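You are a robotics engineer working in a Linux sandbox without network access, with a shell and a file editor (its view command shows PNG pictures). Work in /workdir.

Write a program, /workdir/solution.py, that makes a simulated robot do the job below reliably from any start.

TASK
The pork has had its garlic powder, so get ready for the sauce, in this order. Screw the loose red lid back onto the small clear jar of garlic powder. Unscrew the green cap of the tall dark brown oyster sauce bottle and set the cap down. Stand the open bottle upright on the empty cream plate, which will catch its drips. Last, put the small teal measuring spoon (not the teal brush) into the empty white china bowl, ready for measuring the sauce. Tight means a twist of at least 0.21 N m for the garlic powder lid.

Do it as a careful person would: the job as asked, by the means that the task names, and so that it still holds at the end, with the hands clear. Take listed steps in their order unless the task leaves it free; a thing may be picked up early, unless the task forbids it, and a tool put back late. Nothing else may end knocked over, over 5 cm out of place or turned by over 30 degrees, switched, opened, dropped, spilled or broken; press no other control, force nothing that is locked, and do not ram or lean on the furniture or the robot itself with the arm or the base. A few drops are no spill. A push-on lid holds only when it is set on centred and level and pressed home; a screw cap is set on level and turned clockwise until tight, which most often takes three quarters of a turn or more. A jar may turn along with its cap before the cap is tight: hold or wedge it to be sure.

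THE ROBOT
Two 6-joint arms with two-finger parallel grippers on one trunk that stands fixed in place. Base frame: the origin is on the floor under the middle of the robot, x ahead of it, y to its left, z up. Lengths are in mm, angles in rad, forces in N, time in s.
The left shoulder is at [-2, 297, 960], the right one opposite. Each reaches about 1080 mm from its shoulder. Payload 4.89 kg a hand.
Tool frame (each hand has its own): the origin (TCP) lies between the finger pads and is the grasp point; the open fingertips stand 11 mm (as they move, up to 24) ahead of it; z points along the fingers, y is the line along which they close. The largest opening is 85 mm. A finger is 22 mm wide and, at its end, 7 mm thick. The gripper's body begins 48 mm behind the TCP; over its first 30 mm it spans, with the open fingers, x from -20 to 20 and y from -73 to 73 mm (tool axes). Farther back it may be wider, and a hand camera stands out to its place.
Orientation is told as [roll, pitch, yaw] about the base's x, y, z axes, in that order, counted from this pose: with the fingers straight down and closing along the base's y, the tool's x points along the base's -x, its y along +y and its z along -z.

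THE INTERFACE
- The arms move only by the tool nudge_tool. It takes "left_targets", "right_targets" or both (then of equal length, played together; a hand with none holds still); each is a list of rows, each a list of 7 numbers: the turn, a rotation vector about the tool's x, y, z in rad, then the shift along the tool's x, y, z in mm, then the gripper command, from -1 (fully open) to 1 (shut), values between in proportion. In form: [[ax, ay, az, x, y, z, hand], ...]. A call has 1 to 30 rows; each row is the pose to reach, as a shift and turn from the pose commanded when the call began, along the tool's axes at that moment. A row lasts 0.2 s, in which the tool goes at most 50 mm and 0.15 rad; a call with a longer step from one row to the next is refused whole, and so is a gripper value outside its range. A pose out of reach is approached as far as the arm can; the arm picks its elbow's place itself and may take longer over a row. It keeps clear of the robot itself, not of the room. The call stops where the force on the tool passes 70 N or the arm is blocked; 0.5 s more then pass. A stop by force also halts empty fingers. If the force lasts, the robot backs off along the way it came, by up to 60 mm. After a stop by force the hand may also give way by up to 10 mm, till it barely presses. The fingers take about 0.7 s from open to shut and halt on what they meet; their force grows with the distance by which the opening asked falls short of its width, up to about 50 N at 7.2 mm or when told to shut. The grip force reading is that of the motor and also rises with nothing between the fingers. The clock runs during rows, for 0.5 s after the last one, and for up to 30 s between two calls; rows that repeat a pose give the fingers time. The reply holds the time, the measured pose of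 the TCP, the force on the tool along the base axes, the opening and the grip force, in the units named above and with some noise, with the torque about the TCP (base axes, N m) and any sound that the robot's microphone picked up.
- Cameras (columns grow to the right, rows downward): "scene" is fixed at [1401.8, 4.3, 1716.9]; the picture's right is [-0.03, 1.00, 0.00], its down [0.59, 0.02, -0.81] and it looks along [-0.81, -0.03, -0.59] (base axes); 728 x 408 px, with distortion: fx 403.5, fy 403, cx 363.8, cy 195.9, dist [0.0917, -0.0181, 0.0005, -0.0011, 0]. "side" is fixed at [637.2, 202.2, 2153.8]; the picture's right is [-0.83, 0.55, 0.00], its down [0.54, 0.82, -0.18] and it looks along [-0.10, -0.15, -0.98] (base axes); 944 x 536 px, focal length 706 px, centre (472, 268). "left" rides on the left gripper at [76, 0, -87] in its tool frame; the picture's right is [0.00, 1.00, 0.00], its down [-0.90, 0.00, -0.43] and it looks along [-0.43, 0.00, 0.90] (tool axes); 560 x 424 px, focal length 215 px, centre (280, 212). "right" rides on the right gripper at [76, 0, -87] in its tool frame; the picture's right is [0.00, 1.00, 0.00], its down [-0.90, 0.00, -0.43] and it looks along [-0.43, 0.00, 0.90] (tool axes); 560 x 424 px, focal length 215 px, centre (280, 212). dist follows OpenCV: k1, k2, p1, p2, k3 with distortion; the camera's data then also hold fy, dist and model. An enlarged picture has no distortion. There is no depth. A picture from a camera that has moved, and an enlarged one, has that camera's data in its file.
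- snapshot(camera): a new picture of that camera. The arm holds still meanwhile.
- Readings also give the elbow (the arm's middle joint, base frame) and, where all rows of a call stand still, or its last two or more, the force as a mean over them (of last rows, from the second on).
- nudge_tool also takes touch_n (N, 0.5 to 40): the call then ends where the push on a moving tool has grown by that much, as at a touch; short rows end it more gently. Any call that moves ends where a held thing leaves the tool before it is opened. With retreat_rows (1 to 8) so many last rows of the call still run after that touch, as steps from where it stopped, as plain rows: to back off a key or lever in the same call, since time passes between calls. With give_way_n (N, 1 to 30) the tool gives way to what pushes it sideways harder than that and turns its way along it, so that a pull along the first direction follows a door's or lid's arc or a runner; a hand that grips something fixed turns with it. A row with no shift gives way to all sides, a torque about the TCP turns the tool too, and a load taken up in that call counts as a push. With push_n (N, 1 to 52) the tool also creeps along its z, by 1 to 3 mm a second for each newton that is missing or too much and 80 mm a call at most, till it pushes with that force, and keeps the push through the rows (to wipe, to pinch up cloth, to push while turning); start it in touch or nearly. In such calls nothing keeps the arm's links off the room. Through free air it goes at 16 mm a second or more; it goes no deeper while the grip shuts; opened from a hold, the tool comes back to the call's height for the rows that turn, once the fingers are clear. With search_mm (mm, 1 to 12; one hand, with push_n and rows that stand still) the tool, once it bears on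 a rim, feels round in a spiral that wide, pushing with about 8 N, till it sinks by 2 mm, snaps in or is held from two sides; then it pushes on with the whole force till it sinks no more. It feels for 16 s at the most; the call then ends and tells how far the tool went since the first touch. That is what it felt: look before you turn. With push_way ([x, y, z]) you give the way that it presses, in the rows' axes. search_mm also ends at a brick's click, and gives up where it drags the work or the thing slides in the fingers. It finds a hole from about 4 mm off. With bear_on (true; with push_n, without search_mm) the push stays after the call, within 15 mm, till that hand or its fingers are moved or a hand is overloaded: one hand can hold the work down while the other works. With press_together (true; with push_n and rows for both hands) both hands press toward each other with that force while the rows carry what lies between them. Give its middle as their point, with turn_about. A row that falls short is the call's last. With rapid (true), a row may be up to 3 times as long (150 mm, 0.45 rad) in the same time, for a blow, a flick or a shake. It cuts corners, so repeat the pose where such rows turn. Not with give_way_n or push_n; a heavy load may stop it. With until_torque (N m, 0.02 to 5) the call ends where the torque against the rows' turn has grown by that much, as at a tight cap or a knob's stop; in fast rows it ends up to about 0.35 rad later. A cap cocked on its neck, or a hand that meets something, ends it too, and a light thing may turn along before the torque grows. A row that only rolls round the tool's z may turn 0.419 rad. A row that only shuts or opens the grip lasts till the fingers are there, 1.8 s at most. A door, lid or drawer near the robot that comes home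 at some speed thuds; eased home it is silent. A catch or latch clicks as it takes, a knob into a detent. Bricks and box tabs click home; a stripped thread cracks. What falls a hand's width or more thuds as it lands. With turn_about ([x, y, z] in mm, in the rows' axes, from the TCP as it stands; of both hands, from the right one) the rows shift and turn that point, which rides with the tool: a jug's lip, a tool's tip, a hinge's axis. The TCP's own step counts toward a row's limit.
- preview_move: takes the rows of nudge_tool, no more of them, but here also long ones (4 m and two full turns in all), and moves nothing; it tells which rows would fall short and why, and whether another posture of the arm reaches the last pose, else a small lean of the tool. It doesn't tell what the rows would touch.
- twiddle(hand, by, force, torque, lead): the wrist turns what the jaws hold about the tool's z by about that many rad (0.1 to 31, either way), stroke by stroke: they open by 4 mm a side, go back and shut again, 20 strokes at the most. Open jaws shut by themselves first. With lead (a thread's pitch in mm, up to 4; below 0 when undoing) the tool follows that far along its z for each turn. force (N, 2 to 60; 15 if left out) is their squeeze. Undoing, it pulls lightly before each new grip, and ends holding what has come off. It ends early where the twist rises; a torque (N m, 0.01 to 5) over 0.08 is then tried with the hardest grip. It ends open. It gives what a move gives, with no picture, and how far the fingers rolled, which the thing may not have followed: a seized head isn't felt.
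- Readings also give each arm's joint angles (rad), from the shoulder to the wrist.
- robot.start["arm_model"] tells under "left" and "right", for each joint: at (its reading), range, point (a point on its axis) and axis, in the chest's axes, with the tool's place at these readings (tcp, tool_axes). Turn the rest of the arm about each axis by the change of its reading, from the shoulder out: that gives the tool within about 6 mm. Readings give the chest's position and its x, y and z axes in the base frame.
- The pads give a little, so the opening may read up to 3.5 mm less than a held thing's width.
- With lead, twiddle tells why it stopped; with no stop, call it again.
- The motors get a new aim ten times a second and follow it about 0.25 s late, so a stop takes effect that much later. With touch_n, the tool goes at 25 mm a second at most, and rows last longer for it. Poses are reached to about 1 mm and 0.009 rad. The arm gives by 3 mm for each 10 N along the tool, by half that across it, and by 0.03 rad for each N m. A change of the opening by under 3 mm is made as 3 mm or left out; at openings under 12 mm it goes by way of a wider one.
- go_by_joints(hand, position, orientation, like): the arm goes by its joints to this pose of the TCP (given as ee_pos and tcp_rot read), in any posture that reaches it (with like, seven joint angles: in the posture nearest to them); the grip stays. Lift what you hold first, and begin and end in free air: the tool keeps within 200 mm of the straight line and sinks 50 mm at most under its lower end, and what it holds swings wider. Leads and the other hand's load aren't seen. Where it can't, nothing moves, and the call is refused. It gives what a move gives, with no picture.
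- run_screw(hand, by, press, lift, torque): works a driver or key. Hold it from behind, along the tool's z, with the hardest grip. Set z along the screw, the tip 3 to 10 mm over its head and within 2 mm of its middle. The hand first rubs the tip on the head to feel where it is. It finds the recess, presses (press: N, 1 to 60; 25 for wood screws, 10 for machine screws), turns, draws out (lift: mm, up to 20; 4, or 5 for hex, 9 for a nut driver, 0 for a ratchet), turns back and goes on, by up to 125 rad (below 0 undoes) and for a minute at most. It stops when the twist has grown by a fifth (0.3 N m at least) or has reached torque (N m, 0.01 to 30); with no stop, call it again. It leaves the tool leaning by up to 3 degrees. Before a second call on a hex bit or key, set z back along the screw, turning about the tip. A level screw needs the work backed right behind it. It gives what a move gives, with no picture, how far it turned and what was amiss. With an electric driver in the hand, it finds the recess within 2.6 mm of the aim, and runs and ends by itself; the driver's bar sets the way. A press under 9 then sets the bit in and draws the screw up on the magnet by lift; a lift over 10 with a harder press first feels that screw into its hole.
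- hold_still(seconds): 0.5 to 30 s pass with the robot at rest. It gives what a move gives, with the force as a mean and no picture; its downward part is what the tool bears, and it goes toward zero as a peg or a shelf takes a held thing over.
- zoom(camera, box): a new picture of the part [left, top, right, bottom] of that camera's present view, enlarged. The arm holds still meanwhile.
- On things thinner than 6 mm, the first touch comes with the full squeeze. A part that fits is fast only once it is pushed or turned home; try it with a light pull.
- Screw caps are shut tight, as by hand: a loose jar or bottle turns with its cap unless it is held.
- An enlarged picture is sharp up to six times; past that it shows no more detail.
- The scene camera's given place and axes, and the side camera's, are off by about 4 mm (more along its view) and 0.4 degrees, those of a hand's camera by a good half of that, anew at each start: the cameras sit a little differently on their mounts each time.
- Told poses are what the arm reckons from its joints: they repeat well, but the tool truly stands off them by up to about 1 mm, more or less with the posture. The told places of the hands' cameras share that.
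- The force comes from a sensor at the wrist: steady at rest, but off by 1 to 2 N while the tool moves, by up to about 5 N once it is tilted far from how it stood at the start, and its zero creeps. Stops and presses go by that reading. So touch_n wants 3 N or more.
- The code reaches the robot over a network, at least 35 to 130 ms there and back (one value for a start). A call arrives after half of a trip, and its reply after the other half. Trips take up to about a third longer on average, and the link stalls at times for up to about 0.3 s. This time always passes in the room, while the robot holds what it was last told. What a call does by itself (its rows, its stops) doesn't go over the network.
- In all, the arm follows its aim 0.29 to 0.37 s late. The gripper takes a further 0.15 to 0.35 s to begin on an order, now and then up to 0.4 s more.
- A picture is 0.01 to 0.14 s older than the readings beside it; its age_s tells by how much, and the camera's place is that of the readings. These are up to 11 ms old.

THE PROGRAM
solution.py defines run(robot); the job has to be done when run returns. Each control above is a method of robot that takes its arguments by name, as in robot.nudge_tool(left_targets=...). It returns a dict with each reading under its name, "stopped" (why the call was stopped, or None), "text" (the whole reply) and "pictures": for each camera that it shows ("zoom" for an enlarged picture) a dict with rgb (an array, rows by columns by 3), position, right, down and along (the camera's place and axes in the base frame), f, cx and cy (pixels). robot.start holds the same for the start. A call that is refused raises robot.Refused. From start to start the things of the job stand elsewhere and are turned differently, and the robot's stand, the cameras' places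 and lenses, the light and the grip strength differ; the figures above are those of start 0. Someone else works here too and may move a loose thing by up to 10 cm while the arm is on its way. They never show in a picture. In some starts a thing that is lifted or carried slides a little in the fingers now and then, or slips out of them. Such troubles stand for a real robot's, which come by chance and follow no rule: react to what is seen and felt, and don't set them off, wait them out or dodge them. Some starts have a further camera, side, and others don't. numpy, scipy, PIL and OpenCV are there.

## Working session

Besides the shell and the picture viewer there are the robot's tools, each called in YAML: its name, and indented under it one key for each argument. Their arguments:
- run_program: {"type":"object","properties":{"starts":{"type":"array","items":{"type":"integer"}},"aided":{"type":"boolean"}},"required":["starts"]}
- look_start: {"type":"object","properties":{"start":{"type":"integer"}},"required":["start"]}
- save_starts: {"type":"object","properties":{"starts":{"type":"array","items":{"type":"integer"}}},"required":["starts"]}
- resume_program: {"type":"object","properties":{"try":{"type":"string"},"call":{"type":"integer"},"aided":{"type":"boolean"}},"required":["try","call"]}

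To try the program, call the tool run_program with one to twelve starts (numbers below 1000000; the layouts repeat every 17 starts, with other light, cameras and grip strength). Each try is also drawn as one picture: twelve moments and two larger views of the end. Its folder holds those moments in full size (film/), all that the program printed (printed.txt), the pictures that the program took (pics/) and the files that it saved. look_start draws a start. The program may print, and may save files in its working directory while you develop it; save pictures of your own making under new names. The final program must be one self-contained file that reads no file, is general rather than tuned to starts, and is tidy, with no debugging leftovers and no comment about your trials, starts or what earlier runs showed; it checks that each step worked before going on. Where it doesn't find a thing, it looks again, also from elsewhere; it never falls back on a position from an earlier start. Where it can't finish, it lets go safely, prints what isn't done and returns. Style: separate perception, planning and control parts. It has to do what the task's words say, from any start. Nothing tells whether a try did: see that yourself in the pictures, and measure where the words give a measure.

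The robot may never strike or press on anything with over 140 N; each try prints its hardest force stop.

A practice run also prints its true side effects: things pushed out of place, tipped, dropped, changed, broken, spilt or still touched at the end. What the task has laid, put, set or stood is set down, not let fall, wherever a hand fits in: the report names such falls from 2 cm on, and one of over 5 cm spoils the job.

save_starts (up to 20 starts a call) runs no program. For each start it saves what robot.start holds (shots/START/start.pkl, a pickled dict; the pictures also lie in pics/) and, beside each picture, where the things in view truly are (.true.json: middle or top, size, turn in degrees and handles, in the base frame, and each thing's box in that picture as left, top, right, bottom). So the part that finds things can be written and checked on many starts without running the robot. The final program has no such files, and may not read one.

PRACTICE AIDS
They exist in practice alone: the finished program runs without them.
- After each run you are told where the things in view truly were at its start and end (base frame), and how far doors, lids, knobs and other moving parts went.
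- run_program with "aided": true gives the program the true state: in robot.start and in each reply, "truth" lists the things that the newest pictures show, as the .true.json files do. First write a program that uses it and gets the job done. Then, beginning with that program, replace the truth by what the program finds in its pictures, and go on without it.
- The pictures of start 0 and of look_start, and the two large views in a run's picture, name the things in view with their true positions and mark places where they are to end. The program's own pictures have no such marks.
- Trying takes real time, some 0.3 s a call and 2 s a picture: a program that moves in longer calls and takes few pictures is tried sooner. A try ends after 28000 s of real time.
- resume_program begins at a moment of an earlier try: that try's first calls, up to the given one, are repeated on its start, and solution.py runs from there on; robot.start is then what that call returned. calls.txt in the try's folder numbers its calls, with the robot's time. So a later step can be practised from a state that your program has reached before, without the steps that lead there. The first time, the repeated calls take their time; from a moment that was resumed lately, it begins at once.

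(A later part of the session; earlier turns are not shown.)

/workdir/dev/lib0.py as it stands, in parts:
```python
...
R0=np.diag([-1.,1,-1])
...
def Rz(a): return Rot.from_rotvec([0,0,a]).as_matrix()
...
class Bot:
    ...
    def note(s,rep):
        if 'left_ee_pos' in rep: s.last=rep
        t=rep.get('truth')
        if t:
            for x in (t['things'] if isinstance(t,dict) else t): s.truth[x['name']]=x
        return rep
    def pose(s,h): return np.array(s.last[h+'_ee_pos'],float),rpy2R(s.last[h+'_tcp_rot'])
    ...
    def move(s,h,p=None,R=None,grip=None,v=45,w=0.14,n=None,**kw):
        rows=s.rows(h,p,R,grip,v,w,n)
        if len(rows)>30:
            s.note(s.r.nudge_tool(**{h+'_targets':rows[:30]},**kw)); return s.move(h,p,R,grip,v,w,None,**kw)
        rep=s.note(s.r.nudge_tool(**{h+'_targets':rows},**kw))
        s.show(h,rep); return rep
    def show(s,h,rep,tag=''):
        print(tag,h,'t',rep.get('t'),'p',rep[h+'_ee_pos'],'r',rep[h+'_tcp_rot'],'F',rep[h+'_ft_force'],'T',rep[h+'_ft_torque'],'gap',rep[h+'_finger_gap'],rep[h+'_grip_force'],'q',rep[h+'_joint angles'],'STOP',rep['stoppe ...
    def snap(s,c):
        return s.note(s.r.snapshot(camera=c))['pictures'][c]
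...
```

View /workdir/view/a.png

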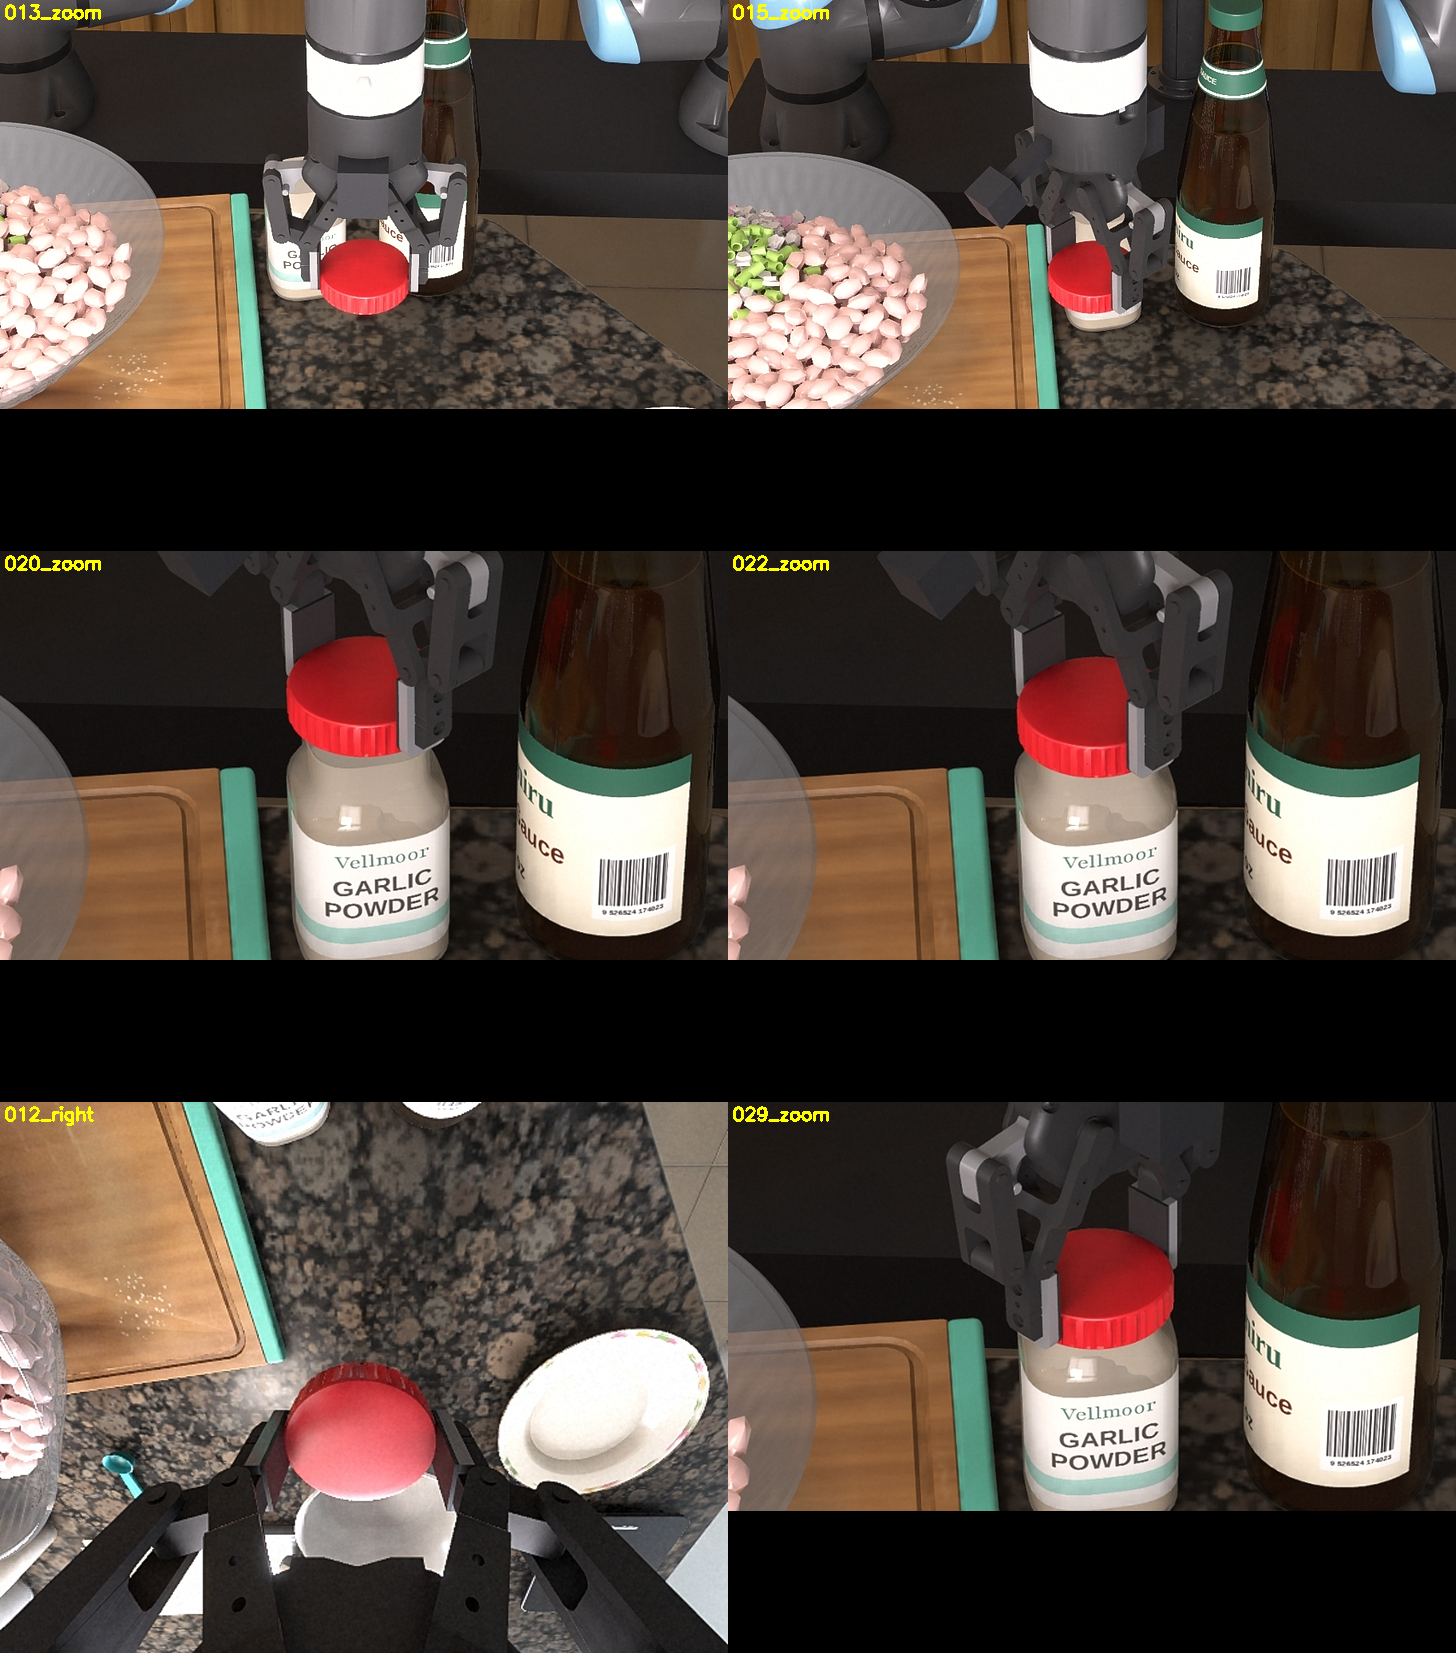

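```bash
cd /workdir; cat >> dev/lib0.py <<'E'
def tr(b,*names):
    for n in names:
        t=b.truth.get(n); print('   TRUTH',n,t and {k:v for k,v in t.items() if k not in('name','box','size')})
def still(b,h,g,n=1,**kw):
    b.grip[h]=g
    rep=b.note(b.r.nudge_tool(**{h+'_targets':[[0,0,0,0,0,0,g]]*n},**kw)); b.show(h,rep,'grip'); return rep
def G(mm): return float(np.clip(1-2*mm/85,-1,1))
def head(rep):
    print('   TXT',[l for l in rep['text'].split('\n') if not l.startswith(('left_','right_','chest','t:'))])
E
cat > dev/e3.py <<'E'
def run(robot):
    b=Bot(robot); h='right'; b.grip[h]=1
    p0=np.array([485.5,-64.6,1035.]); 
    for s in range(4):
        still(b,h,G(76))
        b.move(h,p0,Rz(np.radians(135))@R0,w=0.3)
        still(b,h,1)
        for k in range(3):
            rep=b.note(robot.nudge_tool(right_targets=[[0,0,0.05*i,0,0,0,1] for i in range(1,11)],push_n=25,until_torque=0.3)); b.show(h,rep); head(rep)
            b.snap('scene'); tr(b,'garlic powder lid','garlic powder jar')
            if rep['stopped']: break
        if rep['stopped']: break
    for k in range(3):
        rep=b.note(robot.hold_still(seconds=1)); b.show(h,rep,'hold')
    still(b,h,G(76))
    rep=b.note(robot.hold_still(seconds=1)); b.show(h,rep,'hold')
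    b.move(h,p0+[0,0,60])
    b.snap('scene'); tr(b,'garlic powder lid','garlic powder jar')
E
cat dev/lib0.py dev/e3.py > solution.py
```

```text
(no output)
```

resume_program:
  try: "003_start0"
  call: 25
  aided: true

```text
start 0: the program ran to its end; ended at 59 s after 21 calls; force stops 0; side effects: none; picture: runs/004_start0/film.png
truly, at the start (base frame, mm): garlic powder jar middle [485.0, -65.0, 970.0], turned 105.0 degrees; oyster sauce bottle middle [469.0, 41.0, 1061.0], turned -1.0 degrees; flowered plate middle [750.0, 230.0, 926.0], turned 90.0 degrees; teal measuring spoon middle [854.0, -283.0, 917.0], turned 1.0 degrees; white bowl middle [825.0, 10.0, 957.0], turned 90.0 degrees; oyster sauce cap middle [469.0, 41.0, 1204.0], turned -1.0 degrees
truly, at the end (base frame, mm): garlic powder jar middle [485.0, -64.0, 970.0], turned 95.0 degrees; oyster sauce bottle middle [469.0, 41.0, 1061.0], turned -1.0 degrees; flowered plate middle [750.0, 230.0, 926.0], turned 90.0 degrees; teal measuring spoon middle [854.0, -283.0, 917.0], turned 1.0 degrees; white bowl middle [825.0, 10.0, 957.0], turned 90.0 degrees; garlic powder lid middle [485.0, -64.0, 1023.0], turned 46.0 degrees; oyster sauce cap middle [469.0, 41.0, 1204.0], turned -1.0 degrees; frosted glass bowl middle [624.0, -330.0, 992.0], turned 90.0 degrees; cutting board middle [566.0, -322.0, 922.0], turned 98.0 degrees
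0.3, 0.0] T [0.04, 0.01, -0.05] gap 76.0 0.0 q [0.45, 0.147, 0.0, 1.707, 1.857, 1.569, -0.41] STOP None
 right t 46.6 p [484.0, -64.9, 1023.7] r [0.004, -0.007, 2.353] F [-0.3, -0.1, -0.5] T [0.0, -0.02, -0.04] gap 76.0 0.0 q [0.45, 0.148, 0.0, 1.719, 1.861, 1.566, -1.902] STOP None
grip right t 48.9 p [484.1, -64.8, 1024.0] r [0.004, -0.005, 2.353] F [-0.2, -0.6, 1.9] T [0.02, 0.0, -0.01] gap 62.8 48.9 q [0.45, 0.148, 0.0, 1.717, 1.861, 1.567, -1.901] STOP None
 right t 50.4 p [484.2, -64.4, 1024.0] r [0.002, -0.005, 2.22] F [0.8, -0.1, 1.2] T [0.04, 0.07, -0.06] gap 62.8 49.5 q [0.45, 0.148, 0.0, 1.717, 1.862, 1.566, -1.77] STOP stopped in row 4 (right hand): the torque grew by the amount asked; the commanded pose is now the measured one
   TXT ["right joints allow a turn about the tool's z of: [4.712, -1.222]", 'stopped in row 4 (right hand): the torque grew by the amount asked; the commanded pose is now the measured one']
   TRUTH garlic powder lid {'centre': [485.0, -64.0, 1023.0], 'yaw': 46.0, 'tilt': 0, 'foot_top_z': [1015.0, 1031.0]}
   TRUTH garlic powder jar {'centre': [485.0, -64.0, 970.0], 'yaw': 95.0, 'tilt': 0, 'foot_top_z': [914.0, 1026.0]}
hold right t 52.1 p [484.2, -64.4, 1024.0] r [0.002, -0.005, 2.222] F [0.5, 0.2, -0.3] T [0.02, 0.02, -0.03] gap 62.8 49.0 q [0.45, 0.148, 0.0, 1.717, 1.862, 1.566, -1.772] STOP None
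hold right t 53.6 p [484.2, -64.4, 1024.0] r [0.002, -0.005, 2.222] F [0.7, 0.0, -0.2] T [0.04, 0.06, -0.03] gap 62.8 49.0 q [0.45, 0.148, 0.0, 1.717, 1.862, 1.566, -1.772] STOP None
hold right t 55.2 p [484.2, -64.4, 1024.0] r [0.002, -0.005, 2.222] F [0.7, 0.3, -0.2] T [-0.01, 0.05, -0.03] gap 62.8 48.6 q [0.45, 0.148, 0.0, 1.717, 1.862, 1.566, -1.772] STOP None
grip right t 56.6 p [484.2, -64.4, 1024.0] r [0.002, -0.005, 2.222] F [0.2, -0.1, -0.5] T [0.01, 0.03, -0.03] gap 76.0 0.2 q [0.45, 0.148, 0.0, 1.717, 1.862, 1.566, -1.772] STOP None
hold right t 58.1 p [484.2, -64.4, 1024.0] r [0.002, -0.005, 2.222] F [0.3, 0.0, -0.6] T [0.0, 0.04, -0.03] gap 76.0 0.1 q [0.45, 0.148, 0.0, 1.717, 1.862, 1.566, -1.772] STOP None
 right t 59.3 p [486.2, -64.9, 1094.6] r [0.0, -0.005, 2.222] F [0.4, -0.4, -0.7] T [0.03, 0.06, -0.03] gap 76.0 0.1 q [0.449, 0.115, 0.0, 1.571, 1.684, 1.566, -1.773] STOP None
   TRUTH garlic powder lid {'centre': [485.0, -64.0, 1023.0], 'yaw': 46.0, 'tilt': 0, 'foot_top_z': [1015.0, 1031.0]}
   TRUTH garlic powder jar {'centre': [485.0, -64.0, 970.0], 'yaw': 95.0, 'tilt': 0, 'foot_top_z': [914.0, 1026.0]}
```

```bash
cd /workdir; R=runs/004_start0; grep -vE "TXT \[\"right joints[^,]*,[^,]*$" $R/printed.txt | sed -e 's/ q \[[^]]*\]//' | cut -c1-200 | head -22;  cat $R/calls.txt | tail -22| tr '\n' ';'
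```

```text
grip right t 30.2 p [485.7, -64.7, 1034.7] r [-0.002, -0.003, 0.853] F [0.4, 0.1, 0.2] T [-0.03, 0.07, -0.01] gap 76.8 0.0 STOP None
 right t 32.3 p [485.5, -64.6, 1030.2] r [0.0, -0.004, 2.362] F [0.0, 0.1, 0.3] T [-0.03, 0.01, -0.02] gap 76.8 0.0 STOP None
grip right t 34.5 p [485.6, -64.5, 1030.4] r [0.0, -0.004, 2.358] F [0.1, -0.2, 0.0] T [0.01, 0.0, -0.01] gap 63.6 49.3 STOP None
 right t 37.3 p [485.6, -64.3, 1030.0] r [-0.002, -0.004, 1.857] F [0.7, -1.6, 24.3] T [-0.16, 0.33, 0.03] gap 63.6 49.3 STOP None
   TRUTH garlic powder lid {'centre': [486.0, -64.0, 1023.0], 'yaw': 110.0, 'tilt': 0, 'foot_top_z': [1015.0, 1031.0]}
   TRUTH garlic powder jar {'centre': [486.0, -64.0, 970.0], 'yaw': 102.0, 'tilt': 0, 'foot_top_z': [914.0, 1026.0]}
 right t 40.1 p [485.9, -64.2, 1029.7] r [0.0, -0.003, 1.361] F [-0.1, -2.4, 24.3] T [-0.06, 0.05, 0.01] gap 63.6 49.5 STOP None
   TRUTH garlic powder lid {'centre': [486.0, -64.0, 1023.0], 'yaw': 82.0, 'tilt': 0, 'foot_top_z': [1015.0, 1031.0]}
   TRUTH garlic powder jar {'centre': [486.0, -64.0, 970.0], 'yaw': 102.0, 'tilt': 0, 'foot_top_z': [914.0, 1026.0]}
 right t 43.0 p [485.9, -64.1, 1029.5] r [0.002, -0.003, 0.861] F [-0.6, -2.2, 26.3] T [-0.12, 0.05, 0.01] gap 63.6 49.6 STOP None
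   TRUTH garlic powder lid {'centre': [486.0, -64.0, 1022.0], 'yaw': 53.0, 'tilt': 0, 'foot_top_z': [1014.0, 1031.0]}
   TRUTH garlic powder jar {'centre': [486.0, -64.0, 970.0], 'yaw': 102.0, 'tilt': 0, 'foot_top_z': [914.0, 1026.0]}
grip right t 44.9 p [486.8, -64.1, 1029.6] r [0.0, -0.003, 0.861] F [0.1, -0.3, 0.0] T [0.04, 0.01, -0.05] gap 76.0 0.0 STOP None
 right t 46.6 p [484.0, -64.9, 1023.7] r [0.004, -0.007, 2.353] F [-0.3, -0.1, -0.5] T [0.0, -0.02, -0.04] gap 76.0 0.0 STOP None
grip right t 48.9 p [484.1, -64.8, 1024.0] r [0.004, -0.005, 2.353] F [-0.2, -0.6, 1.9] T [0.02, 0.0, -0.01] gap 62.8 48.9 STOP None
 right t 50.4 p [484.2, -64.4, 1024.0] r [0.002, -0.005, 2.22] F [0.8, -0.1, 1.2] T [0.04, 0.07, -0.06] gap 62.8 49.5 STOP stopped in row 4 (right hand): the torque grew by the amount asked; the comma
   TXT ["right joints allow a turn about the tool's z of: [4.712, -1.222]", 'stopped in row 4 (right hand): the torque grew by the amount asked; the commanded pose is now the measured one']
   TRUTH garlic powder lid {'centre': [485.0, -64.0, 1023.0], 'yaw': 46.0, 'tilt': 0, 'foot_top_z': [1015.0, 1031.0]}
   TRUTH garlic powder jar {'centre': [485.0, -64.0, 970.0], 'yaw': 95.0, 'tilt': 0, 'foot_top_z': [914.0, 1026.0]}
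hold right t 52.1 p [484.2, -64.4, 1024.0] r [0.002, -0.005, 2.222] F [0.5, 0.2, -0.3] T [0.02, 0.02, -0.03] gap 62.8 49.0 STOP None
hold right t 53.6 p [484.2, -64.4, 1024.0] r [0.002, -0.005, 2.222] F [0.7, 0.0, -0.2] T [0.04, 0.06, -0.03] gap 62.8 49.0 STOP None
hold right t 55.2 p [484.2, -64.4, 1024.0] r [0.002, -0.005, 2.222] F [0.7, 0.3, -0.2] T [-0.01, 0.05, -0.03] gap 62.8 48.6 STOP None
25 28.4 s zoom;26 30.2 s nudge_tool;27 32.3 s nudge_tool;28 34.5 s nudge_tool;29 37.3 s nudge_tool;30 37.4 s snapshot;31 40.1 s nudge_tool;32 40.2 s snapshot;33 43.0 s nudge_tool;34 43.1 s snapshot;35 44.9 s nudge_tool;36 46.6 s nudge_tool;37 48.9 s nudge_tool;38 50.4 s nudge_tool;39 50.5 s snapshot;40 52.1 s hold_still;41 53.6 s hold_still;42 55.2 s hold_still;43 56.6 s nudge_tool;44 58.1 s hold_still;45 59.3 s nudge_tool;46 59.4 s snapshot;
```

```bash
cd /workdir; cat > dev/e3.py <<'E'
def run(robot):
    b=Bot(robot); h='right'; b.grip[h]=1
    p0=np.array([485.8,-64.3,1033.]); 
    for s in range(4):
        still(b,h,G(76))
        b.move(h,p0+[0,0,3],Rz(np.radians(135))@R0,w=0.3)
        b.move(h,p0,Rz(np.radians(135))@R0,w=0.3)
        still(b,h,1)
        for k in range(3):
            rep=b.note(robot.nudge_tool(right_targets=[[0,0,0.05*i,0,0,0,1] for i in range(1,11)],push_n=30,until_torque=0.3)); b.show(h,rep); 
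            b.snap('scene'); tr(b,'garlic powder lid','garlic powder jar')
            if rep['stopped']: break
        if rep['stopped']: break
    for k in range(4):
        rep=b.note(robot.nudge_tool(right_targets=[[0,0,0.01*i,0,0,0,1] for i in range(1,6)]+[[0,0,0.05,0,0,0,1]]*3,push_n=30)); b.show(h,rep); head(rep)
        b.snap('scene'); tr(b,'garlic powder lid','garlic powder jar')
    still(b,h,G(76))
    b.move(h,p0+[0,0,60])
    b.snap('scene'); tr(b,'garlic powder lid','garlic powder jar')
E
cat dev/lib0.py dev/e3.py > solution.py
cat > dev/p.sh <<'E'
#!/bin/bash
# show the last run's print, shortened
R=$(ls -d /workdir/runs/* | tail -1); echo $R
sed -e 's/ q \[[^]]*\]//' -e "s/'foot_top_z'.*//" -e 's/STOP None//' -e "s/TRUTH //" -e "s/'//g" $R/printed.txt | cut -c1-${1:-190}
E
chmod +x dev/p.sh
```

```text
(no output)
```

resume_program:
  try: "004_start0"
  call: 34
  aided: true

```text
start 0: the program ran to its end; ended at 98 s after 37 calls; force stops 0; side effects: none; picture: runs/005_start0/film.png
truly, at the start (base frame, mm): garlic powder jar middle [485.0, -65.0, 970.0], turned 105.0 degrees; oyster sauce bottle middle [469.0, 41.0, 1061.0], turned -1.0 degrees; flowered plate middle [750.0, 230.0, 926.0], turned 90.0 degrees; teal measuring spoon middle [854.0, -283.0, 917.0], turned 1.0 degrees; white bowl middle [825.0, 10.0, 957.0], turned 90.0 degrees; oyster sauce cap middle [469.0, 41.0, 1204.0], turned -1.0 degrees
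truly, at the end (base frame, mm): garlic powder jar middle [487.0, -64.0, 970.0], turned 44.0 degrees; oyster sauce bottle middle [469.0, 41.0, 1061.0], turned -1.0 degrees; flowered plate middle [750.0, 230.0, 926.0], turned 90.0 degrees; teal measuring spoon middle [854.0, -283.0, 917.0], turned 1.0 degrees; white bowl middle [825.0, 10.0, 957.0], turned 90.0 degrees; garlic powder lid middle [487.0, -64.0, 1021.0], turned -133.0 degrees; oyster sauce cap middle [469.0, 41.0, 1204.0], turned -1.0 degrees; cutting board middle [566.0, -322.0, 922.0], turned 98.0 degrees; frosted glass bowl middle [624.0, -330.0, 992.0], turned 90.0 degrees
.241] F [-2.7, -2.4, 29.5] T [-0.19, 0.36, 0.26] gap 63.6 49.8 q [0.452, 0.147, 0.0, 1.695, 1.841, 1.571, -1.789] STOP None
   TXT ["right joints allow a turn about the tool's z of: [4.712, -1.222]"]
   TRUTH garlic powder lid {'centre': [487.0, -64.0, 1021.0], 'yaw': -124.0, 'tilt': 0, 'foot_top_z': [1013.0, 1029.0]}
   TRUTH garlic powder jar {'centre': [487.0, -64.0, 970.0], 'yaw': 52.0, 'tilt': 0, 'foot_top_z': [914.0, 1026.0]}
 right t 89.5 p [486.8, -63.4, 1033.2] r [0.0, 0.0, 2.192] F [-2.6, -2.6, 29.3] T [-0.13, 0.35, 0.25] gap 63.6 49.4 q [0.452, 0.148, 0.0, 1.695, 1.841, 1.571, -1.74] STOP None
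   TXT ["right joints allow a turn about the tool's z of: [4.712, -1.222]"]
   TRUTH garlic powder lid {'centre': [487.0, -64.0, 1021.0], 'yaw': -127.0, 'tilt': 0, 'foot_top_z': [1013.0, 1029.0]}
   TRUTH garlic powder jar {'centre': [487.0, -64.0, 970.0], 'yaw': 50.0, 'tilt': 0, 'foot_top_z': [914.0, 1026.0]}
 right t 92.0 p [486.8, -63.5, 1033.2] r [0.0, 0.0, 2.14] F [-2.8, -3.0, 31.6] T [-0.11, 0.37, 0.25] gap 63.6 50.4 q [0.452, 0.148, 0.0, 1.695, 1.841, 1.571, -1.688] STOP None
   TXT ["right joints allow a turn about the tool's z of: [4.712, -1.222]"]
   TRUTH garlic powder lid {'centre': [487.0, -64.0, 1021.0], 'yaw': -130.0, 'tilt': 0, 'foot_top_z': [1013.0, 1029.0]}
   TRUTH garlic powder jar {'centre': [487.0, -64.0, 970.0], 'yaw': 47.0, 'tilt': 0, 'foot_top_z': [914.0, 1026.0]}
 right t 94.4 p [486.7, -63.5, 1033.2] r [-0.002, 0.002, 2.089] F [-0.2, -2.3, 29.1] T [-0.13, 0.32, 0.26] gap 63.6 49.3 q [0.452, 0.147, 0.0, 1.695, 1.843, 1.573, -1.637] STOP None
   TXT ["right joints allow a turn about the tool's z of: [4.538, -1.396]"]
   TRUTH garlic powder lid {'centre': [487.0, -64.0, 1021.0], 'yaw': -133.0, 'tilt': 0, 'foot_top_z': [1013.0, 1029.0]}
   TRUTH garlic powder jar {'centre': [487.0, -64.0, 970.0], 'yaw': 44.0, 'tilt': 0, 'foot_top_z': [914.0, 1026.0]}
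grip right t 96.7 p [486.8, -63.5, 1033.4] r [0.0, 0.002, 2.089] F [-0.3, -0.2, -0.3] T [0.0, -0.07, -0.04] gap 76.4 0.0 q [0.454, 0.147, 0.0, 1.695, 1.841, 1.573, -1.635] STOP None
 right t 97.8 p [484.9, -65.1, 1079.7] r [0.0, 0.002, 2.08] F [0.1, 0.0, -0.5] T [-0.01, 0.04, -0.03] gap 76.4 0.0 q [0.452, 0.117, 0.0, 1.609, 1.726, 1.573, -1.628] STOP None
   TRUTH garlic powder lid {'centre': [487.0, -64.0, 1021.0], 'yaw': -133.0, 'tilt': 0, 'foot_top_z': [1013.0, 1029.0]}
   TRUTH garlic powder jar {'centre': [487.0, -64.0, 970.0], 'yaw': 44.0, 'tilt': 0, 'foot_top_z': [914.0, 1026.0]}
```

```bash
cd /workdir; dev/p.sh | head -34
```

```text
/workdir/runs/005_start0
grip right t 44.9 p [486.8, -64.1, 1029.7] r [0.0, -0.004, 0.86] F [0.1, -0.3, 0.0] T [0.03, 0.01, -0.03] gap 76.0 0.0 
 right t 46.6 p [484.7, -64.9, 1024.1] r [0.009, 0.0, 2.355] F [-0.2, -0.1, -0.4] T [0.0, -0.01, -0.05] gap 76.0 0.0 
 right t 47.6 p [485.4, -64.0, 1033.1] r [-0.004, 0.0, 2.355] F [-0.1, -0.2, -0.8] T [0.02, -0.02, -0.02] gap 76.0 0.0 
grip right t 49.6 p [485.6, -63.9, 1033.2] r [-0.004, 0.0, 2.355] F [0.1, 0.0, -0.9] T [0.0, 0.0, -0.03] gap 63.2 49.2 
 right t 52.4 p [485.9, -63.8, 1032.7] r [-0.005, -0.002, 1.859] F [-0.3, 0.4, 27.7] T [-0.13, 0.13, 0.02] gap 63.2 49.7 
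   garlic powder lid {centre: [486.0, -64.0, 1022.0], yaw: 25.0, tilt: 0, 
   garlic powder jar {centre: [486.0, -64.0, 970.0], yaw: 101.0, tilt: 0, 
 right t 55.2 p [486.2, -63.8, 1032.3] r [-0.005, -0.003, 1.358] F [-0.6, 0.5, 29.2] T [-0.15, 0.31, 0.03] gap 63.2 49.5 
   garlic powder lid {centre: [486.0, -64.0, 1022.0], yaw: -4.0, tilt: 0, 
   garlic powder jar {centre: [486.0, -64.0, 970.0], yaw: 101.0, tilt: 0, 
 right t 58.2 p [486.6, -63.7, 1032.0] r [-0.003, -0.002, 0.857] F [-0.7, -2.1, 31.6] T [-0.15, 0.24, 0.03] gap 63.2 49.7 
   garlic powder lid {centre: [486.0, -64.0, 1022.0], yaw: -32.0, tilt: 0, 
   garlic powder jar {centre: [486.0, -64.0, 970.0], yaw: 101.0, tilt: 0, 
grip right t 60.5 p [487.0, -63.7, 1032.2] r [-0.004, -0.002, 0.855] F [0.6, 0.0, -0.6] T [-0.01, 0.09, 0.0] gap 76.0 0.1 
 right t 62.4 p [484.2, -64.5, 1022.5] r [0.003, -0.007, 2.356] F [0.3, -0.4, 0.0] T [0.05, 0.03, -0.03] gap 76.0 0.2 
 right t 63.4 p [485.8, -64.5, 1033.0] r [-0.004, -0.001, 2.356] F [0.3, -0.4, -0.7] T [0.03, 0.05, -0.03] gap 76.0 0.1 
grip right t 65.6 p [485.9, -64.5, 1033.1] r [-0.004, -0.001, 2.356] F [0.2, -0.5, -0.9] T [0.02, 0.04, -0.01] gap 64.0 49.2 
 right t 68.8 p [486.1, -64.3, 1032.7] r [-0.007, 0.0, 1.861] F [-0.2, 0.2, 28.5] T [-0.12, 0.35, 0.22] gap 64.0 49.7 
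   garlic powder lid {centre: [486.0, -64.0, 1021.0], yaw: -61.0, tilt: 0, 
   garlic powder jar {centre: [486.0, -64.0, 970.0], yaw: 101.0, tilt: 0, 
 right t 73.2 p [486.3, -64.2, 1032.5] r [-0.005, -0.002, 1.367] F [-3.3, -2.7, 31.3] T [-0.15, 0.35, 0.38] gap 64.0 49.8 
   garlic powder lid {centre: [486.0, -64.0, 1021.0], yaw: -89.0, tilt: 0, 
   garlic powder jar {centre: [486.0, -64.0, 970.0], yaw: 87.0, tilt: 0, 
 right t 76.1 p [486.1, -64.4, 1032.4] r [-0.005, -0.005, 0.873] F [-0.9, -1.6, 30.5] T [-0.14, 0.32, 0.37] gap 64.0 49.9 
   garlic powder lid {centre: [486.0, -64.0, 1021.0], yaw: -118.0, tilt: 0, 
   garlic powder jar {centre: [486.0, -64.0, 970.0], yaw: 59.0, tilt: 0, 
grip right t 78.4 p [486.2, -64.4, 1032.6] r [-0.005, -0.005, 0.871] F [-0.2, 0.0, -0.2] T [0.0, -0.01, -0.03] gap 76.8 0.1 
 right t 80.1 p [485.5, -64.3, 1022.1] r [0.002, -0.001, 2.34] F [0.0, 0.0, -0.5] T [-0.04, 0.02, -0.01] gap 76.8 0.1 
 right t 81.1 p [485.5, -64.4, 1033.1] r [0.0, -0.002, 2.356] F [0.4, -0.4, -0.5] T [0.05, 0.07, -0.06] gap 76.8 0.0 
grip right t 83.3 p [485.6, -64.2, 1033.3] r [0.002, -0.002, 2.356] F [0.5, -0.3, -0.4] T [0.06, 0.06, -0.05] gap 63.6 49.0 
 right t 84.6 p [486.1, -64.1, 1033.5] r [0.0, -0.002, 2.274] F [0.8, 0.2, 1.3] T [0.0, 0.05, -0.05] gap 63.6 49.0 STOP stopped in row 4 (right hand): the torque grew by the amount asked; th
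   garlic powder lid {centre: [486.0, -64.0, 1021.0], yaw: -122.0, tilt: 0, 
   garlic powder jar {centre: [486.0, -64.0, 970.0], yaw: 54.0, tilt: 0, 
```

```bash
cd /workdir
cat > dev/e4.py <<'E'
def run(robot):
    b=Bot(robot); h='right'; b.grip[h]=1
    Rj=Rz(np.radians(135))@R0
    b.snap('scene')
    for off,mode in [((0,0),'p'),((1.5,0),'p'),((0,-2.5),'p'),((-3.5,0),'p'),((0,5),'p'),((3,0),'s'),((0,-5),'s')]:
        print('=====',off,mode)
        jar=np.array(b.truth['garlic powder jar']['centre'])
        p=np.array([jar[0]+off[0],jar[1]+off[1],1052.])
        b.move(h,p,Rj); b.move(h,p,Rj)
        rep=b.move(h,p-[0,0,20],Rj,v=2,touch_n=4)
        if mode=='p':
            rep=still(b,h,1,5,push_n=8)
        else:
            rep=still(b,h,1,5,push_n=10,search_mm=6); head(rep)
        b.snap('scene'); tr(b,'garlic powder lid','garlic powder jar')
        b.move(h,b.pose(h)[0]+[0,0,25],Rj,v=5)
        b.snap('scene'); tr(b,'garlic powder jar')
E
cat dev/lib0.py dev/e4.py > solution.py
```

```text
(no output)
```

resume_program:
  try: "003_start0"
  call: 16
  aided: true

```text
start 0: the program ran to its end; ended at 111 s after 50 calls; force stops 0; side effects: garlic powder was pushed out of place; garlic powder/cap is still touched; picture: runs/006_start0/film.png
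truly, at the start (base frame, mm): garlic powder jar middle [485.0, -65.0, 970.0], turned 105.0 degrees; oyster sauce bottle middle [469.0, 41.0, 1061.0], turned -1.0 degrees; flowered plate middle [750.0, 230.0, 926.0], turned 90.0 degrees; teal measuring spoon middle [854.0, -283.0, 917.0], turned 1.0 degrees; white bowl middle [825.0, 10.0, 957.0], turned 90.0 degrees; oyster sauce cap middle [469.0, 41.0, 1204.0], turned -1.0 degrees
truly, at the end (base frame, mm): garlic powder jar middle [478.0, -58.0, 992.0], turned 105.0 degrees; oyster sauce bottle middle [469.0, 41.0, 1061.0], turned -1.0 degrees; flowered plate middle [750.0, 230.0, 926.0], turned 90.0 degrees; teal measuring spoon middle [854.0, -283.0, 917.0], turned 1.0 degrees; white bowl middle [825.0, 10.0, 957.0], turned 90.0 degrees; garlic powder lid middle [478.0, -58.0, 1046.0], turned -135.0 degrees; oyster sauce cap middle [469.0, 41.0, 1204.0], turned -1.0 degrees; cutting board middle [566.0, -322.0, 922.0], turned 98.0 degrees; frosted glass bowl middle [624.0, -330.0, 992.0], turned 90.0 degrees
he commanded pose now lies on the row's line, as far along as the tool got
grip right t 85.3 p [477.9, -61.2, 1035.5] r [0.003, 0.003, 2.358] F [-0.3, -3.1, 4.5] T [0.02, 0.02, -0.03] gap 64.0 49.9 q [0.466, 0.134, 0.0, 1.702, 1.834, 1.574, -1.892] STOP None
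   TXT ["right joints allow a turn about the tool's z of: [4.887, -1.047]", 'the right tool went since the first touch: [-5.8, 1.5, 0.2]']
   TRUTH garlic powder lid {'centre': [478.0, -61.0, 1024.0], 'yaw': -135.0, 'tilt': 0, 'foot_top_z': [1016.0, 1033.0]}
   TRUTH garlic powder jar {'centre': [478.0, -61.0, 970.0], 'yaw': 105.0, 'tilt': 0, 'foot_top_z': [914.0, 1026.0]}
 right t 87.1 p [477.7, -60.1, 1058.2] r [0.003, 0.0, 2.358] F [0.4, -0.2, -2.2] T [0.01, 0.06, -0.04] gap 64.0 49.6 q [0.466, 0.122, 0.0, 1.658, 1.777, 1.571, -1.892] STOP None
   TRUTH garlic powder jar {'centre': [477.0, -60.0, 993.0], 'yaw': 105.0, 'tilt': 0, 'foot_top_z': [937.0, 1049.0]}
===== (0, -5) s
 right t 88.2 p [476.9, -65.8, 1052.1] r [0.003, 0.0, 2.358] F [0.3, 0.5, -1.2] T [-0.06, 0.05, -0.03] gap 64.0 49.6 q [0.457, 0.115, 0.0, 1.681, 1.794, 1.571, -1.901] STOP None
 right t 89.1 p [476.7, -64.6, 1051.5] r [-0.003, -0.007, 2.349] F [0.2, -0.1, -1.3] T [0.0, 0.04, -0.04] gap 64.0 49.2 q [0.456, 0.115, 0.0, 1.684, 1.799, 1.564, -1.894] STOP None
 right t 91.8 p [477.3, -64.7, 1035.5] r [-0.002, 0.004, 2.356] F [0.3, -0.6, 0.5] T [0.06, 0.1, 0.0] gap 64.0 49.4 q [0.459, 0.126, 0.0, 1.716, 1.843, 1.574, -1.897] STOP stopped in row 10 (right hand): the force on the tool changed by as much as was asked; the commanded pose now lies on the row's line, as far along as the tool got
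grip right t 109.2 p [478.5, -58.6, 1035.3] r [-0.002, 0.002, 2.358] F [-2.3, -0.3, 4.3] T [-0.02, 0.06, -0.01] gap 64.0 49.5 q [0.468, 0.138, 0.0, 1.702, 1.84, 1.573, -1.888] STOP None
   TXT ["right joints allow a turn about the tool's z of: [4.887, -1.047]", 'the right tool went since the first touch: [1.0, 6.2, -0.1]']
   TRUTH garlic powder lid {'centre': [478.0, -58.0, 1024.0], 'yaw': -135.0, 'tilt': 0, 'foot_top_z': [1016.0, 1032.0]}
   TRUTH garlic powder jar {'centre': [478.0, -58.0, 970.0], 'yaw': 106.0, 'tilt': 0, 'foot_top_z': [914.0, 1026.0]}
 right t 111.2 p [478.4, -58.8, 1057.6] r [-0.002, 0.005, 2.356] F [0.2, -0.2, -2.2] T [0.01, 0.02, -0.05] gap 64.0 48.7 q [0.469, 0.124, 0.0, 1.66, 1.785, 1.574, -1.888] STOP None
   TRUTH garlic powder jar {'centre': [478.0, -58.0, 992.0], 'yaw': 105.0, 'tilt': 0, 'foot_top_z': [936.0, 1048.0]}
```

```bash
cd /workdir; dev/p.sh 330 | sed -e 's/ r \[[^]]*\]//' | awk '/=====/{n=0} {n++; if(n!=2 && n!=3) print}' | head -48
```

```text
/workdir/runs/006_start0
===== (0, 0) p
 right t 25.8 p [484.9, -65.2, 1035.4] F [-0.3, -0.2, 0.8] T [-0.01, 0.0, 0.0] gap 64.0 48.8 STOP stopped in row 11 (right hand): the force on the tool changed by as much as was asked; the commanded pose now lies on the rows line, as far along as the tool got
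grip right t 27.6 p [485.0, -65.3, 1035.3] F [-1.0, -1.0, 7.0] T [0.02, 0.06, 0.0] gap 64.0 49.5 
   garlic powder lid {centre: [485.0, -65.0, 1024.0], yaw: -135.0, tilt: 0, 
   garlic powder jar {centre: [485.0, -65.0, 970.0], yaw: 105.0, tilt: 0, 
 right t 29.4 p [484.9, -65.4, 1057.3] F [0.0, 0.2, -2.2] T [-0.04, -0.01, -0.04] gap 64.0 49.6 
   garlic powder jar {centre: [485.0, -65.0, 992.0], yaw: 105.0, tilt: 0, 
===== (1.5, 0) p
 right t 34.2 p [486.7, -64.9, 1035.5] F [-0.5, -0.6, 0.4] T [0.04, -0.07, -0.02] gap 64.0 50.2 STOP stopped in row 11 (right hand): the force on the tool changed by as much as was asked; the commanded pose now lies on the rows line, as far along as the tool got
grip right t 36.0 p [486.8, -65.0, 1035.4] F [-0.9, -1.6, 6.7] T [0.06, 0.0, -0.03] gap 64.0 49.3 
   garlic powder lid {centre: [487.0, -64.0, 1024.0], yaw: -135.0, tilt: 0, 
   garlic powder jar {centre: [487.0, -64.0, 970.0], yaw: 105.0, tilt: 0, 
 right t 37.9 p [486.5, -65.1, 1056.9] F [0.5, -0.3, -2.5] T [0.02, 0.08, -0.04] gap 64.0 49.7 
   garlic powder jar {centre: [486.0, -65.0, 991.0], yaw: 105.0, tilt: 0, 
===== (0, -2.5) p
 right t 42.7 p [486.5, -67.9, 1035.4] F [-0.3, -0.2, 0.5] T [-0.01, -0.01, -0.01] gap 64.0 49.6 STOP stopped in row 11 (right hand): the force on the tool changed by as much as was asked; the commanded pose now lies on the rows line, as far along as the tool got
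grip right t 44.5 p [486.6, -68.0, 1035.3] F [-0.7, -0.6, 7.0] T [-0.04, 0.06, -0.03] gap 64.0 49.2 
   garlic powder lid {centre: [486.0, -68.0, 1024.0], yaw: -135.0, tilt: 0, 
   garlic powder jar {centre: [486.0, -68.0, 970.0], yaw: 105.0, tilt: 0, 
 right t 46.3 p [486.3, -68.2, 1057.5] F [0.6, -0.1, -1.9] T [0.02, 0.07, -0.06] gap 64.0 49.3 
   garlic powder jar {centre: [486.0, -68.0, 992.0], yaw: 105.0, tilt: 0, 
===== (-3.5, 0) p
 right t 51.0 p [482.3, -68.1, 1035.7] F [-0.2, -0.1, 0.4] T [-0.03, 0.0, -0.01] gap 64.0 50.1 STOP stopped in row 10 (right hand): the force on the tool changed by as much as was asked; the commanded pose now lies on the rows line, as far along as the tool got
grip right t 52.8 p [482.4, -67.9, 1035.7] F [-0.4, -0.3, 6.2] T [0.12, 0.12, 0.01] gap 64.0 49.4 
   garlic powder lid {centre: [482.0, -68.0, 1024.0], yaw: -135.0, tilt: 0, 
   garlic powder jar {centre: [482.0, -68.0, 970.0], yaw: 105.0, tilt: 0, 
 right t 54.9 p [482.3, -68.5, 1056.7] F [0.3, -0.1, -2.5] T [0.0, 0.07, -0.05] gap 64.0 49.9 
   garlic powder jar {centre: [482.0, -69.0, 991.0], yaw: 105.0, tilt: 1, 
===== (0, 5) p
 right t 59.6 p [482.1, -63.3, 1035.5] F [-0.2, -0.1, 0.2] T [-0.02, 0.01, -0.02] gap 64.0 49.5 STOP stopped in row 10 (right hand): the force on the tool changed by as much as was asked; the commanded pose now lies on the rows line, as far along as the tool got
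grip right t 61.4 p [482.2, -63.2, 1035.4] F [-1.0, -0.5, 6.6] T [-0.05, 0.06, 0.0] gap 64.0 49.7 
   garlic powder lid {centre: [482.0, -63.0, 1024.0], yaw: -135.0, tilt: 0, 
   garlic powder jar {centre: [482.0, -63.0, 970.0], yaw: 105.0, tilt: 0, 
 right t 63.2 p [481.8, -63.5, 1057.0] F [0.2, -0.1, -2.4] T [0.01, 0.06, -0.07] gap 64.0 49.7 
   garlic powder jar {centre: [481.0, -63.0, 992.0], yaw: 105.0, tilt: 0, 
===== (3, 0) s
 right t 67.9 p [483.9, -62.6, 1035.4] F [-0.2, -0.1, 0.9] T [0.01, 0.03, 0.01] gap 64.0 49.5 STOP stopped in row 10 (right hand): the force on the tool changed by as much as was asked; the commanded pose now lies on the rows line, as far along as the tool got
grip right t 85.3 p [477.9, -61.2, 1035.5] F [-0.3, -3.1, 4.5] T [0.02, 0.02, -0.03] gap 64.0 49.9 
   TXT ["right joints allow a turn about the tools z of: [4.887, -1.047]", the right tool went since the first touch: [-5.8, 1.5, 0.2]]
   garlic powder lid {centre: [478.0, -61.0, 1024.0], yaw: -135.0, tilt: 0, 
   garlic powder jar {centre: [478.0, -61.0, 970.0], yaw: 105.0, tilt: 0, 
 right t 87.1 p [477.7, -60.1, 1058.2] F [0.4, -0.2, -2.2] T [0.01, 0.06, -0.04] gap 64.0 49.6 
   garlic powder jar {centre: [477.0, -60.0, 993.0], yaw: 105.0, tilt: 0, 
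===== (0, -5) s
 right t 91.8 p [477.3, -64.7, 1035.5] F [0.3, -0.6, 0.5] T [0.06, 0.1, 0.0] gap 64.0 49.4 STOP stopped in row 10 (right hand): the force on the tool changed by as much as was asked; the commanded pose now lies on the rows line, as far along as the tool got
grip right t 109.2 p [478.5, -58.6, 1035.3] F [-2.3, -0.3, 4.3] T [-0.02, 0.06, -0.01] gap 64.0 49.5 
   TXT ["right joints allow a turn about the tools z of: [4.887, -1.047]", the right tool went since the first touch: [1.0, 6.2, -0.1]]
```

```bash
cd /workdir; cat > dev/e4.py <<'E'
def run(robot):
    b=Bot(robot); h='right'; b.grip[h]=1
    Rj=Rz(np.radians(120))@R0
    b.snap('scene'); show=b.show
    for off,mode in [((0,6),'p'),((-4.5,0),'p'),((0,-3),'p'),((2,0),'p'),((4,0),'s'),((0,-6),'s')]:
        print('=====',off,mode)
        jar=np.array(b.truth['garlic powder jar']['centre'])
        p=np.array([jar[0]+off[0],jar[1]+off[1],1052.])
        b.show=lambda *a:None
        b.move(h,p,Rj); b.move(h,p,Rj)
        b.show=show
        rep=b.move(h,p-[0,0,20],Rj,v=2,touch_n=4)
        if mode=='p':
            rep=still(b,h,1,8,push_n=8)
        else:
            rep=still(b,h,1,5,push_n=10,search_mm=7); head(rep)
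        b.snap('scene'); tr(b,'garlic powder lid','garlic powder jar')
        b.show=lambda *a:None
        if b.pose(h)[0][2]<1040:
            b.move(h,b.pose(h)[0]+[0,0,2],Rz(0.5)@Rj,w=0.05)
        b.move(h,b.pose(h)[0]+[0,0,20],None,v=5)
        b.snap('scene'); tr(b,'garlic powder jar')
        if b.truth['garlic powder jar']['centre'][2]>975: break
E
cat dev/lib0.py dev/e4.py > solution.py; sed -i 's/| cut -c1-${1:-190}/| sed -e "s#; the commanded pose.*##" -e "s#the force on the tool changed by as much as was asked#touch#" | cut -c1-${1:-190}/' dev/p.sh
```

```text
(no output)
```

resume_program:
  try: "003_start0"
  call: 16
  aided: true

```text
start 0: the program ran to its end; ended at 99 s after 43 calls; force stops 0; side effects: garlic powder/cap is still touched; picture: runs/007_start0/film.png
truly, at the start (base frame, mm): garlic powder jar middle [485.0, -65.0, 970.0], turned 105.0 degrees; oyster sauce bottle middle [469.0, 41.0, 1061.0], turned -1.0 degrees; flowered plate middle [750.0, 230.0, 926.0], turned 90.0 degrees; teal measuring spoon middle [854.0, -283.0, 917.0], turned 1.0 degrees; white bowl middle [825.0, 10.0, 957.0], turned 90.0 degrees; oyster sauce cap middle [469.0, 41.0, 1204.0], turned -1.0 degrees
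truly, at the end (base frame, mm): garlic powder jar middle [479.0, -63.0, 970.0], turned 105.0 degrees; oyster sauce bottle middle [469.0, 41.0, 1061.0], turned -1.0 degrees; flowered plate middle [750.0, 230.0, 926.0], turned 90.0 degrees; teal measuring spoon middle [854.0, -283.0, 917.0], turned 1.0 degrees; white bowl middle [825.0, 10.0, 957.0], turned 90.0 degrees; garlic powder lid middle [480.0, -71.0, 1050.0], turned -148.0 degrees; oyster sauce cap middle [469.0, 41.0, 1204.0], turned -1.0 degrees; cutting board middle [566.0, -322.0, 922.0], turned 98.0 degrees; frosted glass bowl middle [624.0, -330.0, 992.0], turned 90.0 degrees
.05, 0.26, -0.01] gap 64.0 49.5 q [0.449, 0.138, 0.0, 1.674, 1.813, 1.569, -1.646] STOP None
   TRUTH garlic powder lid {'centre': [487.0, -64.0, 1034.0], 'yaw': -150.0, 'tilt': 0, 'foot_top_z': [1026.0, 1042.0]}
   TRUTH garlic powder jar {'centre': [485.0, -65.0, 970.0], 'yaw': 105.0, 'tilt': 0, 'foot_top_z': [914.0, 1026.0]}
   TRUTH garlic powder jar {'centre': [485.0, -65.0, 970.0], 'yaw': 105.0, 'tilt': 0, 'foot_top_z': [914.0, 1026.0]}
===== (4, 0) s
 right t 56.6 p [489.2, -64.7, 1045.2] r [0.009, 0.002, 2.094] F [0.2, -0.4, 1.2] T [0.04, 0.02, 0.01] gap 64.0 49.3 q [0.45, 0.147, 0.0, 1.662, 1.801, 1.574, -1.646] STOP stopped in row 7 (right hand): the force on the tool changed by as much as was asked; the commanded pose now lies on the row's line, as far along as the tool got
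grip right t 73.9 p [490.7, -58.9, 1045.2] r [0.028, 0.002, 2.107] F [1.9, -2.2, 6.7] T [-0.04, 0.1, 0.02] gap 64.0 49.2 q [0.459, 0.168, 0.0, 1.634, 1.775, 1.576, -1.648] STOP None
   TXT ["right joints allow a turn about the tool's z of: [4.712, -1.396]", 'the right tool went since the first touch: [1.6, 5.7, -0.1]']
   TRUTH garlic powder lid {'centre': [490.0, -59.0, 1034.0], 'yaw': -149.0, 'tilt': 2, 'foot_top_z': [1025.0, 1043.0]}
   TRUTH garlic powder jar {'centre': [485.0, -62.0, 970.0], 'yaw': 106.0, 'tilt': 1, 'foot_top_z': [914.0, 1027.0]}
   TRUTH garlic powder jar {'centre': [485.0, -62.0, 970.0], 'yaw': 106.0, 'tilt': 0, 'foot_top_z': [914.0, 1026.0]}
===== (0, -6) s
 right t 79.7 p [484.9, -67.8, 1045.2] r [0.0, 0.004, 2.096] F [0.6, 0.2, 1.0] T [-0.04, 0.06, 0.01] gap 64.0 49.6 q [0.449, 0.131, 0.0, 1.682, 1.813, 1.574, -1.648] STOP stopped in row 7 (right hand): the force on the tool changed by as much as was asked; the commanded pose now lies on the row's line, as far along as the tool got
grip right t 97.0 p [482.3, -71.9, 1045.0] r [-0.005, -0.009, 2.126] F [3.6, -0.6, 7.4] T [0.19, -0.11, -0.11] gap 64.0 49.2 q [0.438, 0.115, 0.0, 1.703, 1.822, 1.56, -1.688] STOP None
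   TXT ["right joints allow a turn about the tool's z of: [4.712, -1.222]", 'the right tool went since the first touch: [-2.8, -4.2, -0.1]']
   TRUTH garlic powder lid {'centre': [482.0, -71.0, 1034.0], 'yaw': -148.0, 'tilt': 1, 'foot_top_z': [1025.0, 1042.0]}
   TRUTH garlic powder jar {'centre': [480.0, -63.0, 970.0], 'yaw': 105.0, 'tilt': 1, 'foot_top_z': [914.0, 1027.0]}
   TRUTH garlic powder jar {'centre': [479.0, -63.0, 970.0], 'yaw': 105.0, 'tilt': 0, 'foot_top_z': [914.0, 1026.0]}
```

```bash
cd /workdir; dev/p.sh 230 | sed -e 's/ r \[[^]]*\]//' | head -16
```

```text
/workdir/runs/007_start0
===== (0, 6) p
 right t 25.0 p [485.3, -58.9, 1045.1] F [0.3, -0.2, 0.8] T [0.03, 0.05, 0.0] gap 64.0 49.5 STOP stopped in row 6 (right hand): touch
grip right t 27.3 p [485.4, -58.9, 1045.0] F [-0.5, -0.6, 7.4] T [-0.11, 0.08, -0.01] gap 64.0 49.3 
   garlic powder lid {centre: [485.0, -59.0, 1034.0], yaw: -150.0, tilt: 0, 
   garlic powder jar {centre: [485.0, -65.0, 970.0], yaw: 105.0, tilt: 0, 
   garlic powder jar {centre: [485.0, -65.0, 970.0], yaw: 105.0, tilt: 0, 
===== (-4.5, 0) p
 right t 33.0 p [481.2, -65.1, 1045.3] F [-0.1, -0.1, 1.0] T [0.03, 0.0, -0.03] gap 64.0 49.9 STOP stopped in row 7 (right hand): touch
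grip right t 35.3 p [481.6, -64.5, 1045.0] F [-1.2, -1.3, 8.5] T [0.12, -0.18, -0.02] gap 64.0 49.4 
   garlic powder lid {centre: [482.0, -64.0, 1034.0], yaw: -150.0, tilt: 1, 
   garlic powder jar {centre: [485.0, -65.0, 970.0], yaw: 105.0, tilt: 0, 
   garlic powder jar {centre: [485.0, -65.0, 970.0], yaw: 105.0, tilt: 0, 
===== (0, -3) p
 right t 40.8 p [485.3, -67.4, 1045.3] F [0.5, -0.5, 1.5] T [0.05, 0.02, 0.0] gap 64.0 49.6 STOP stopped in row 6 (right hand): touch
grip right t 43.2 p [485.4, -67.3, 1045.1] F [0.2, -0.8, 7.6] T [0.12, 0.09, 0.01] gap 64.0 50.0 
```

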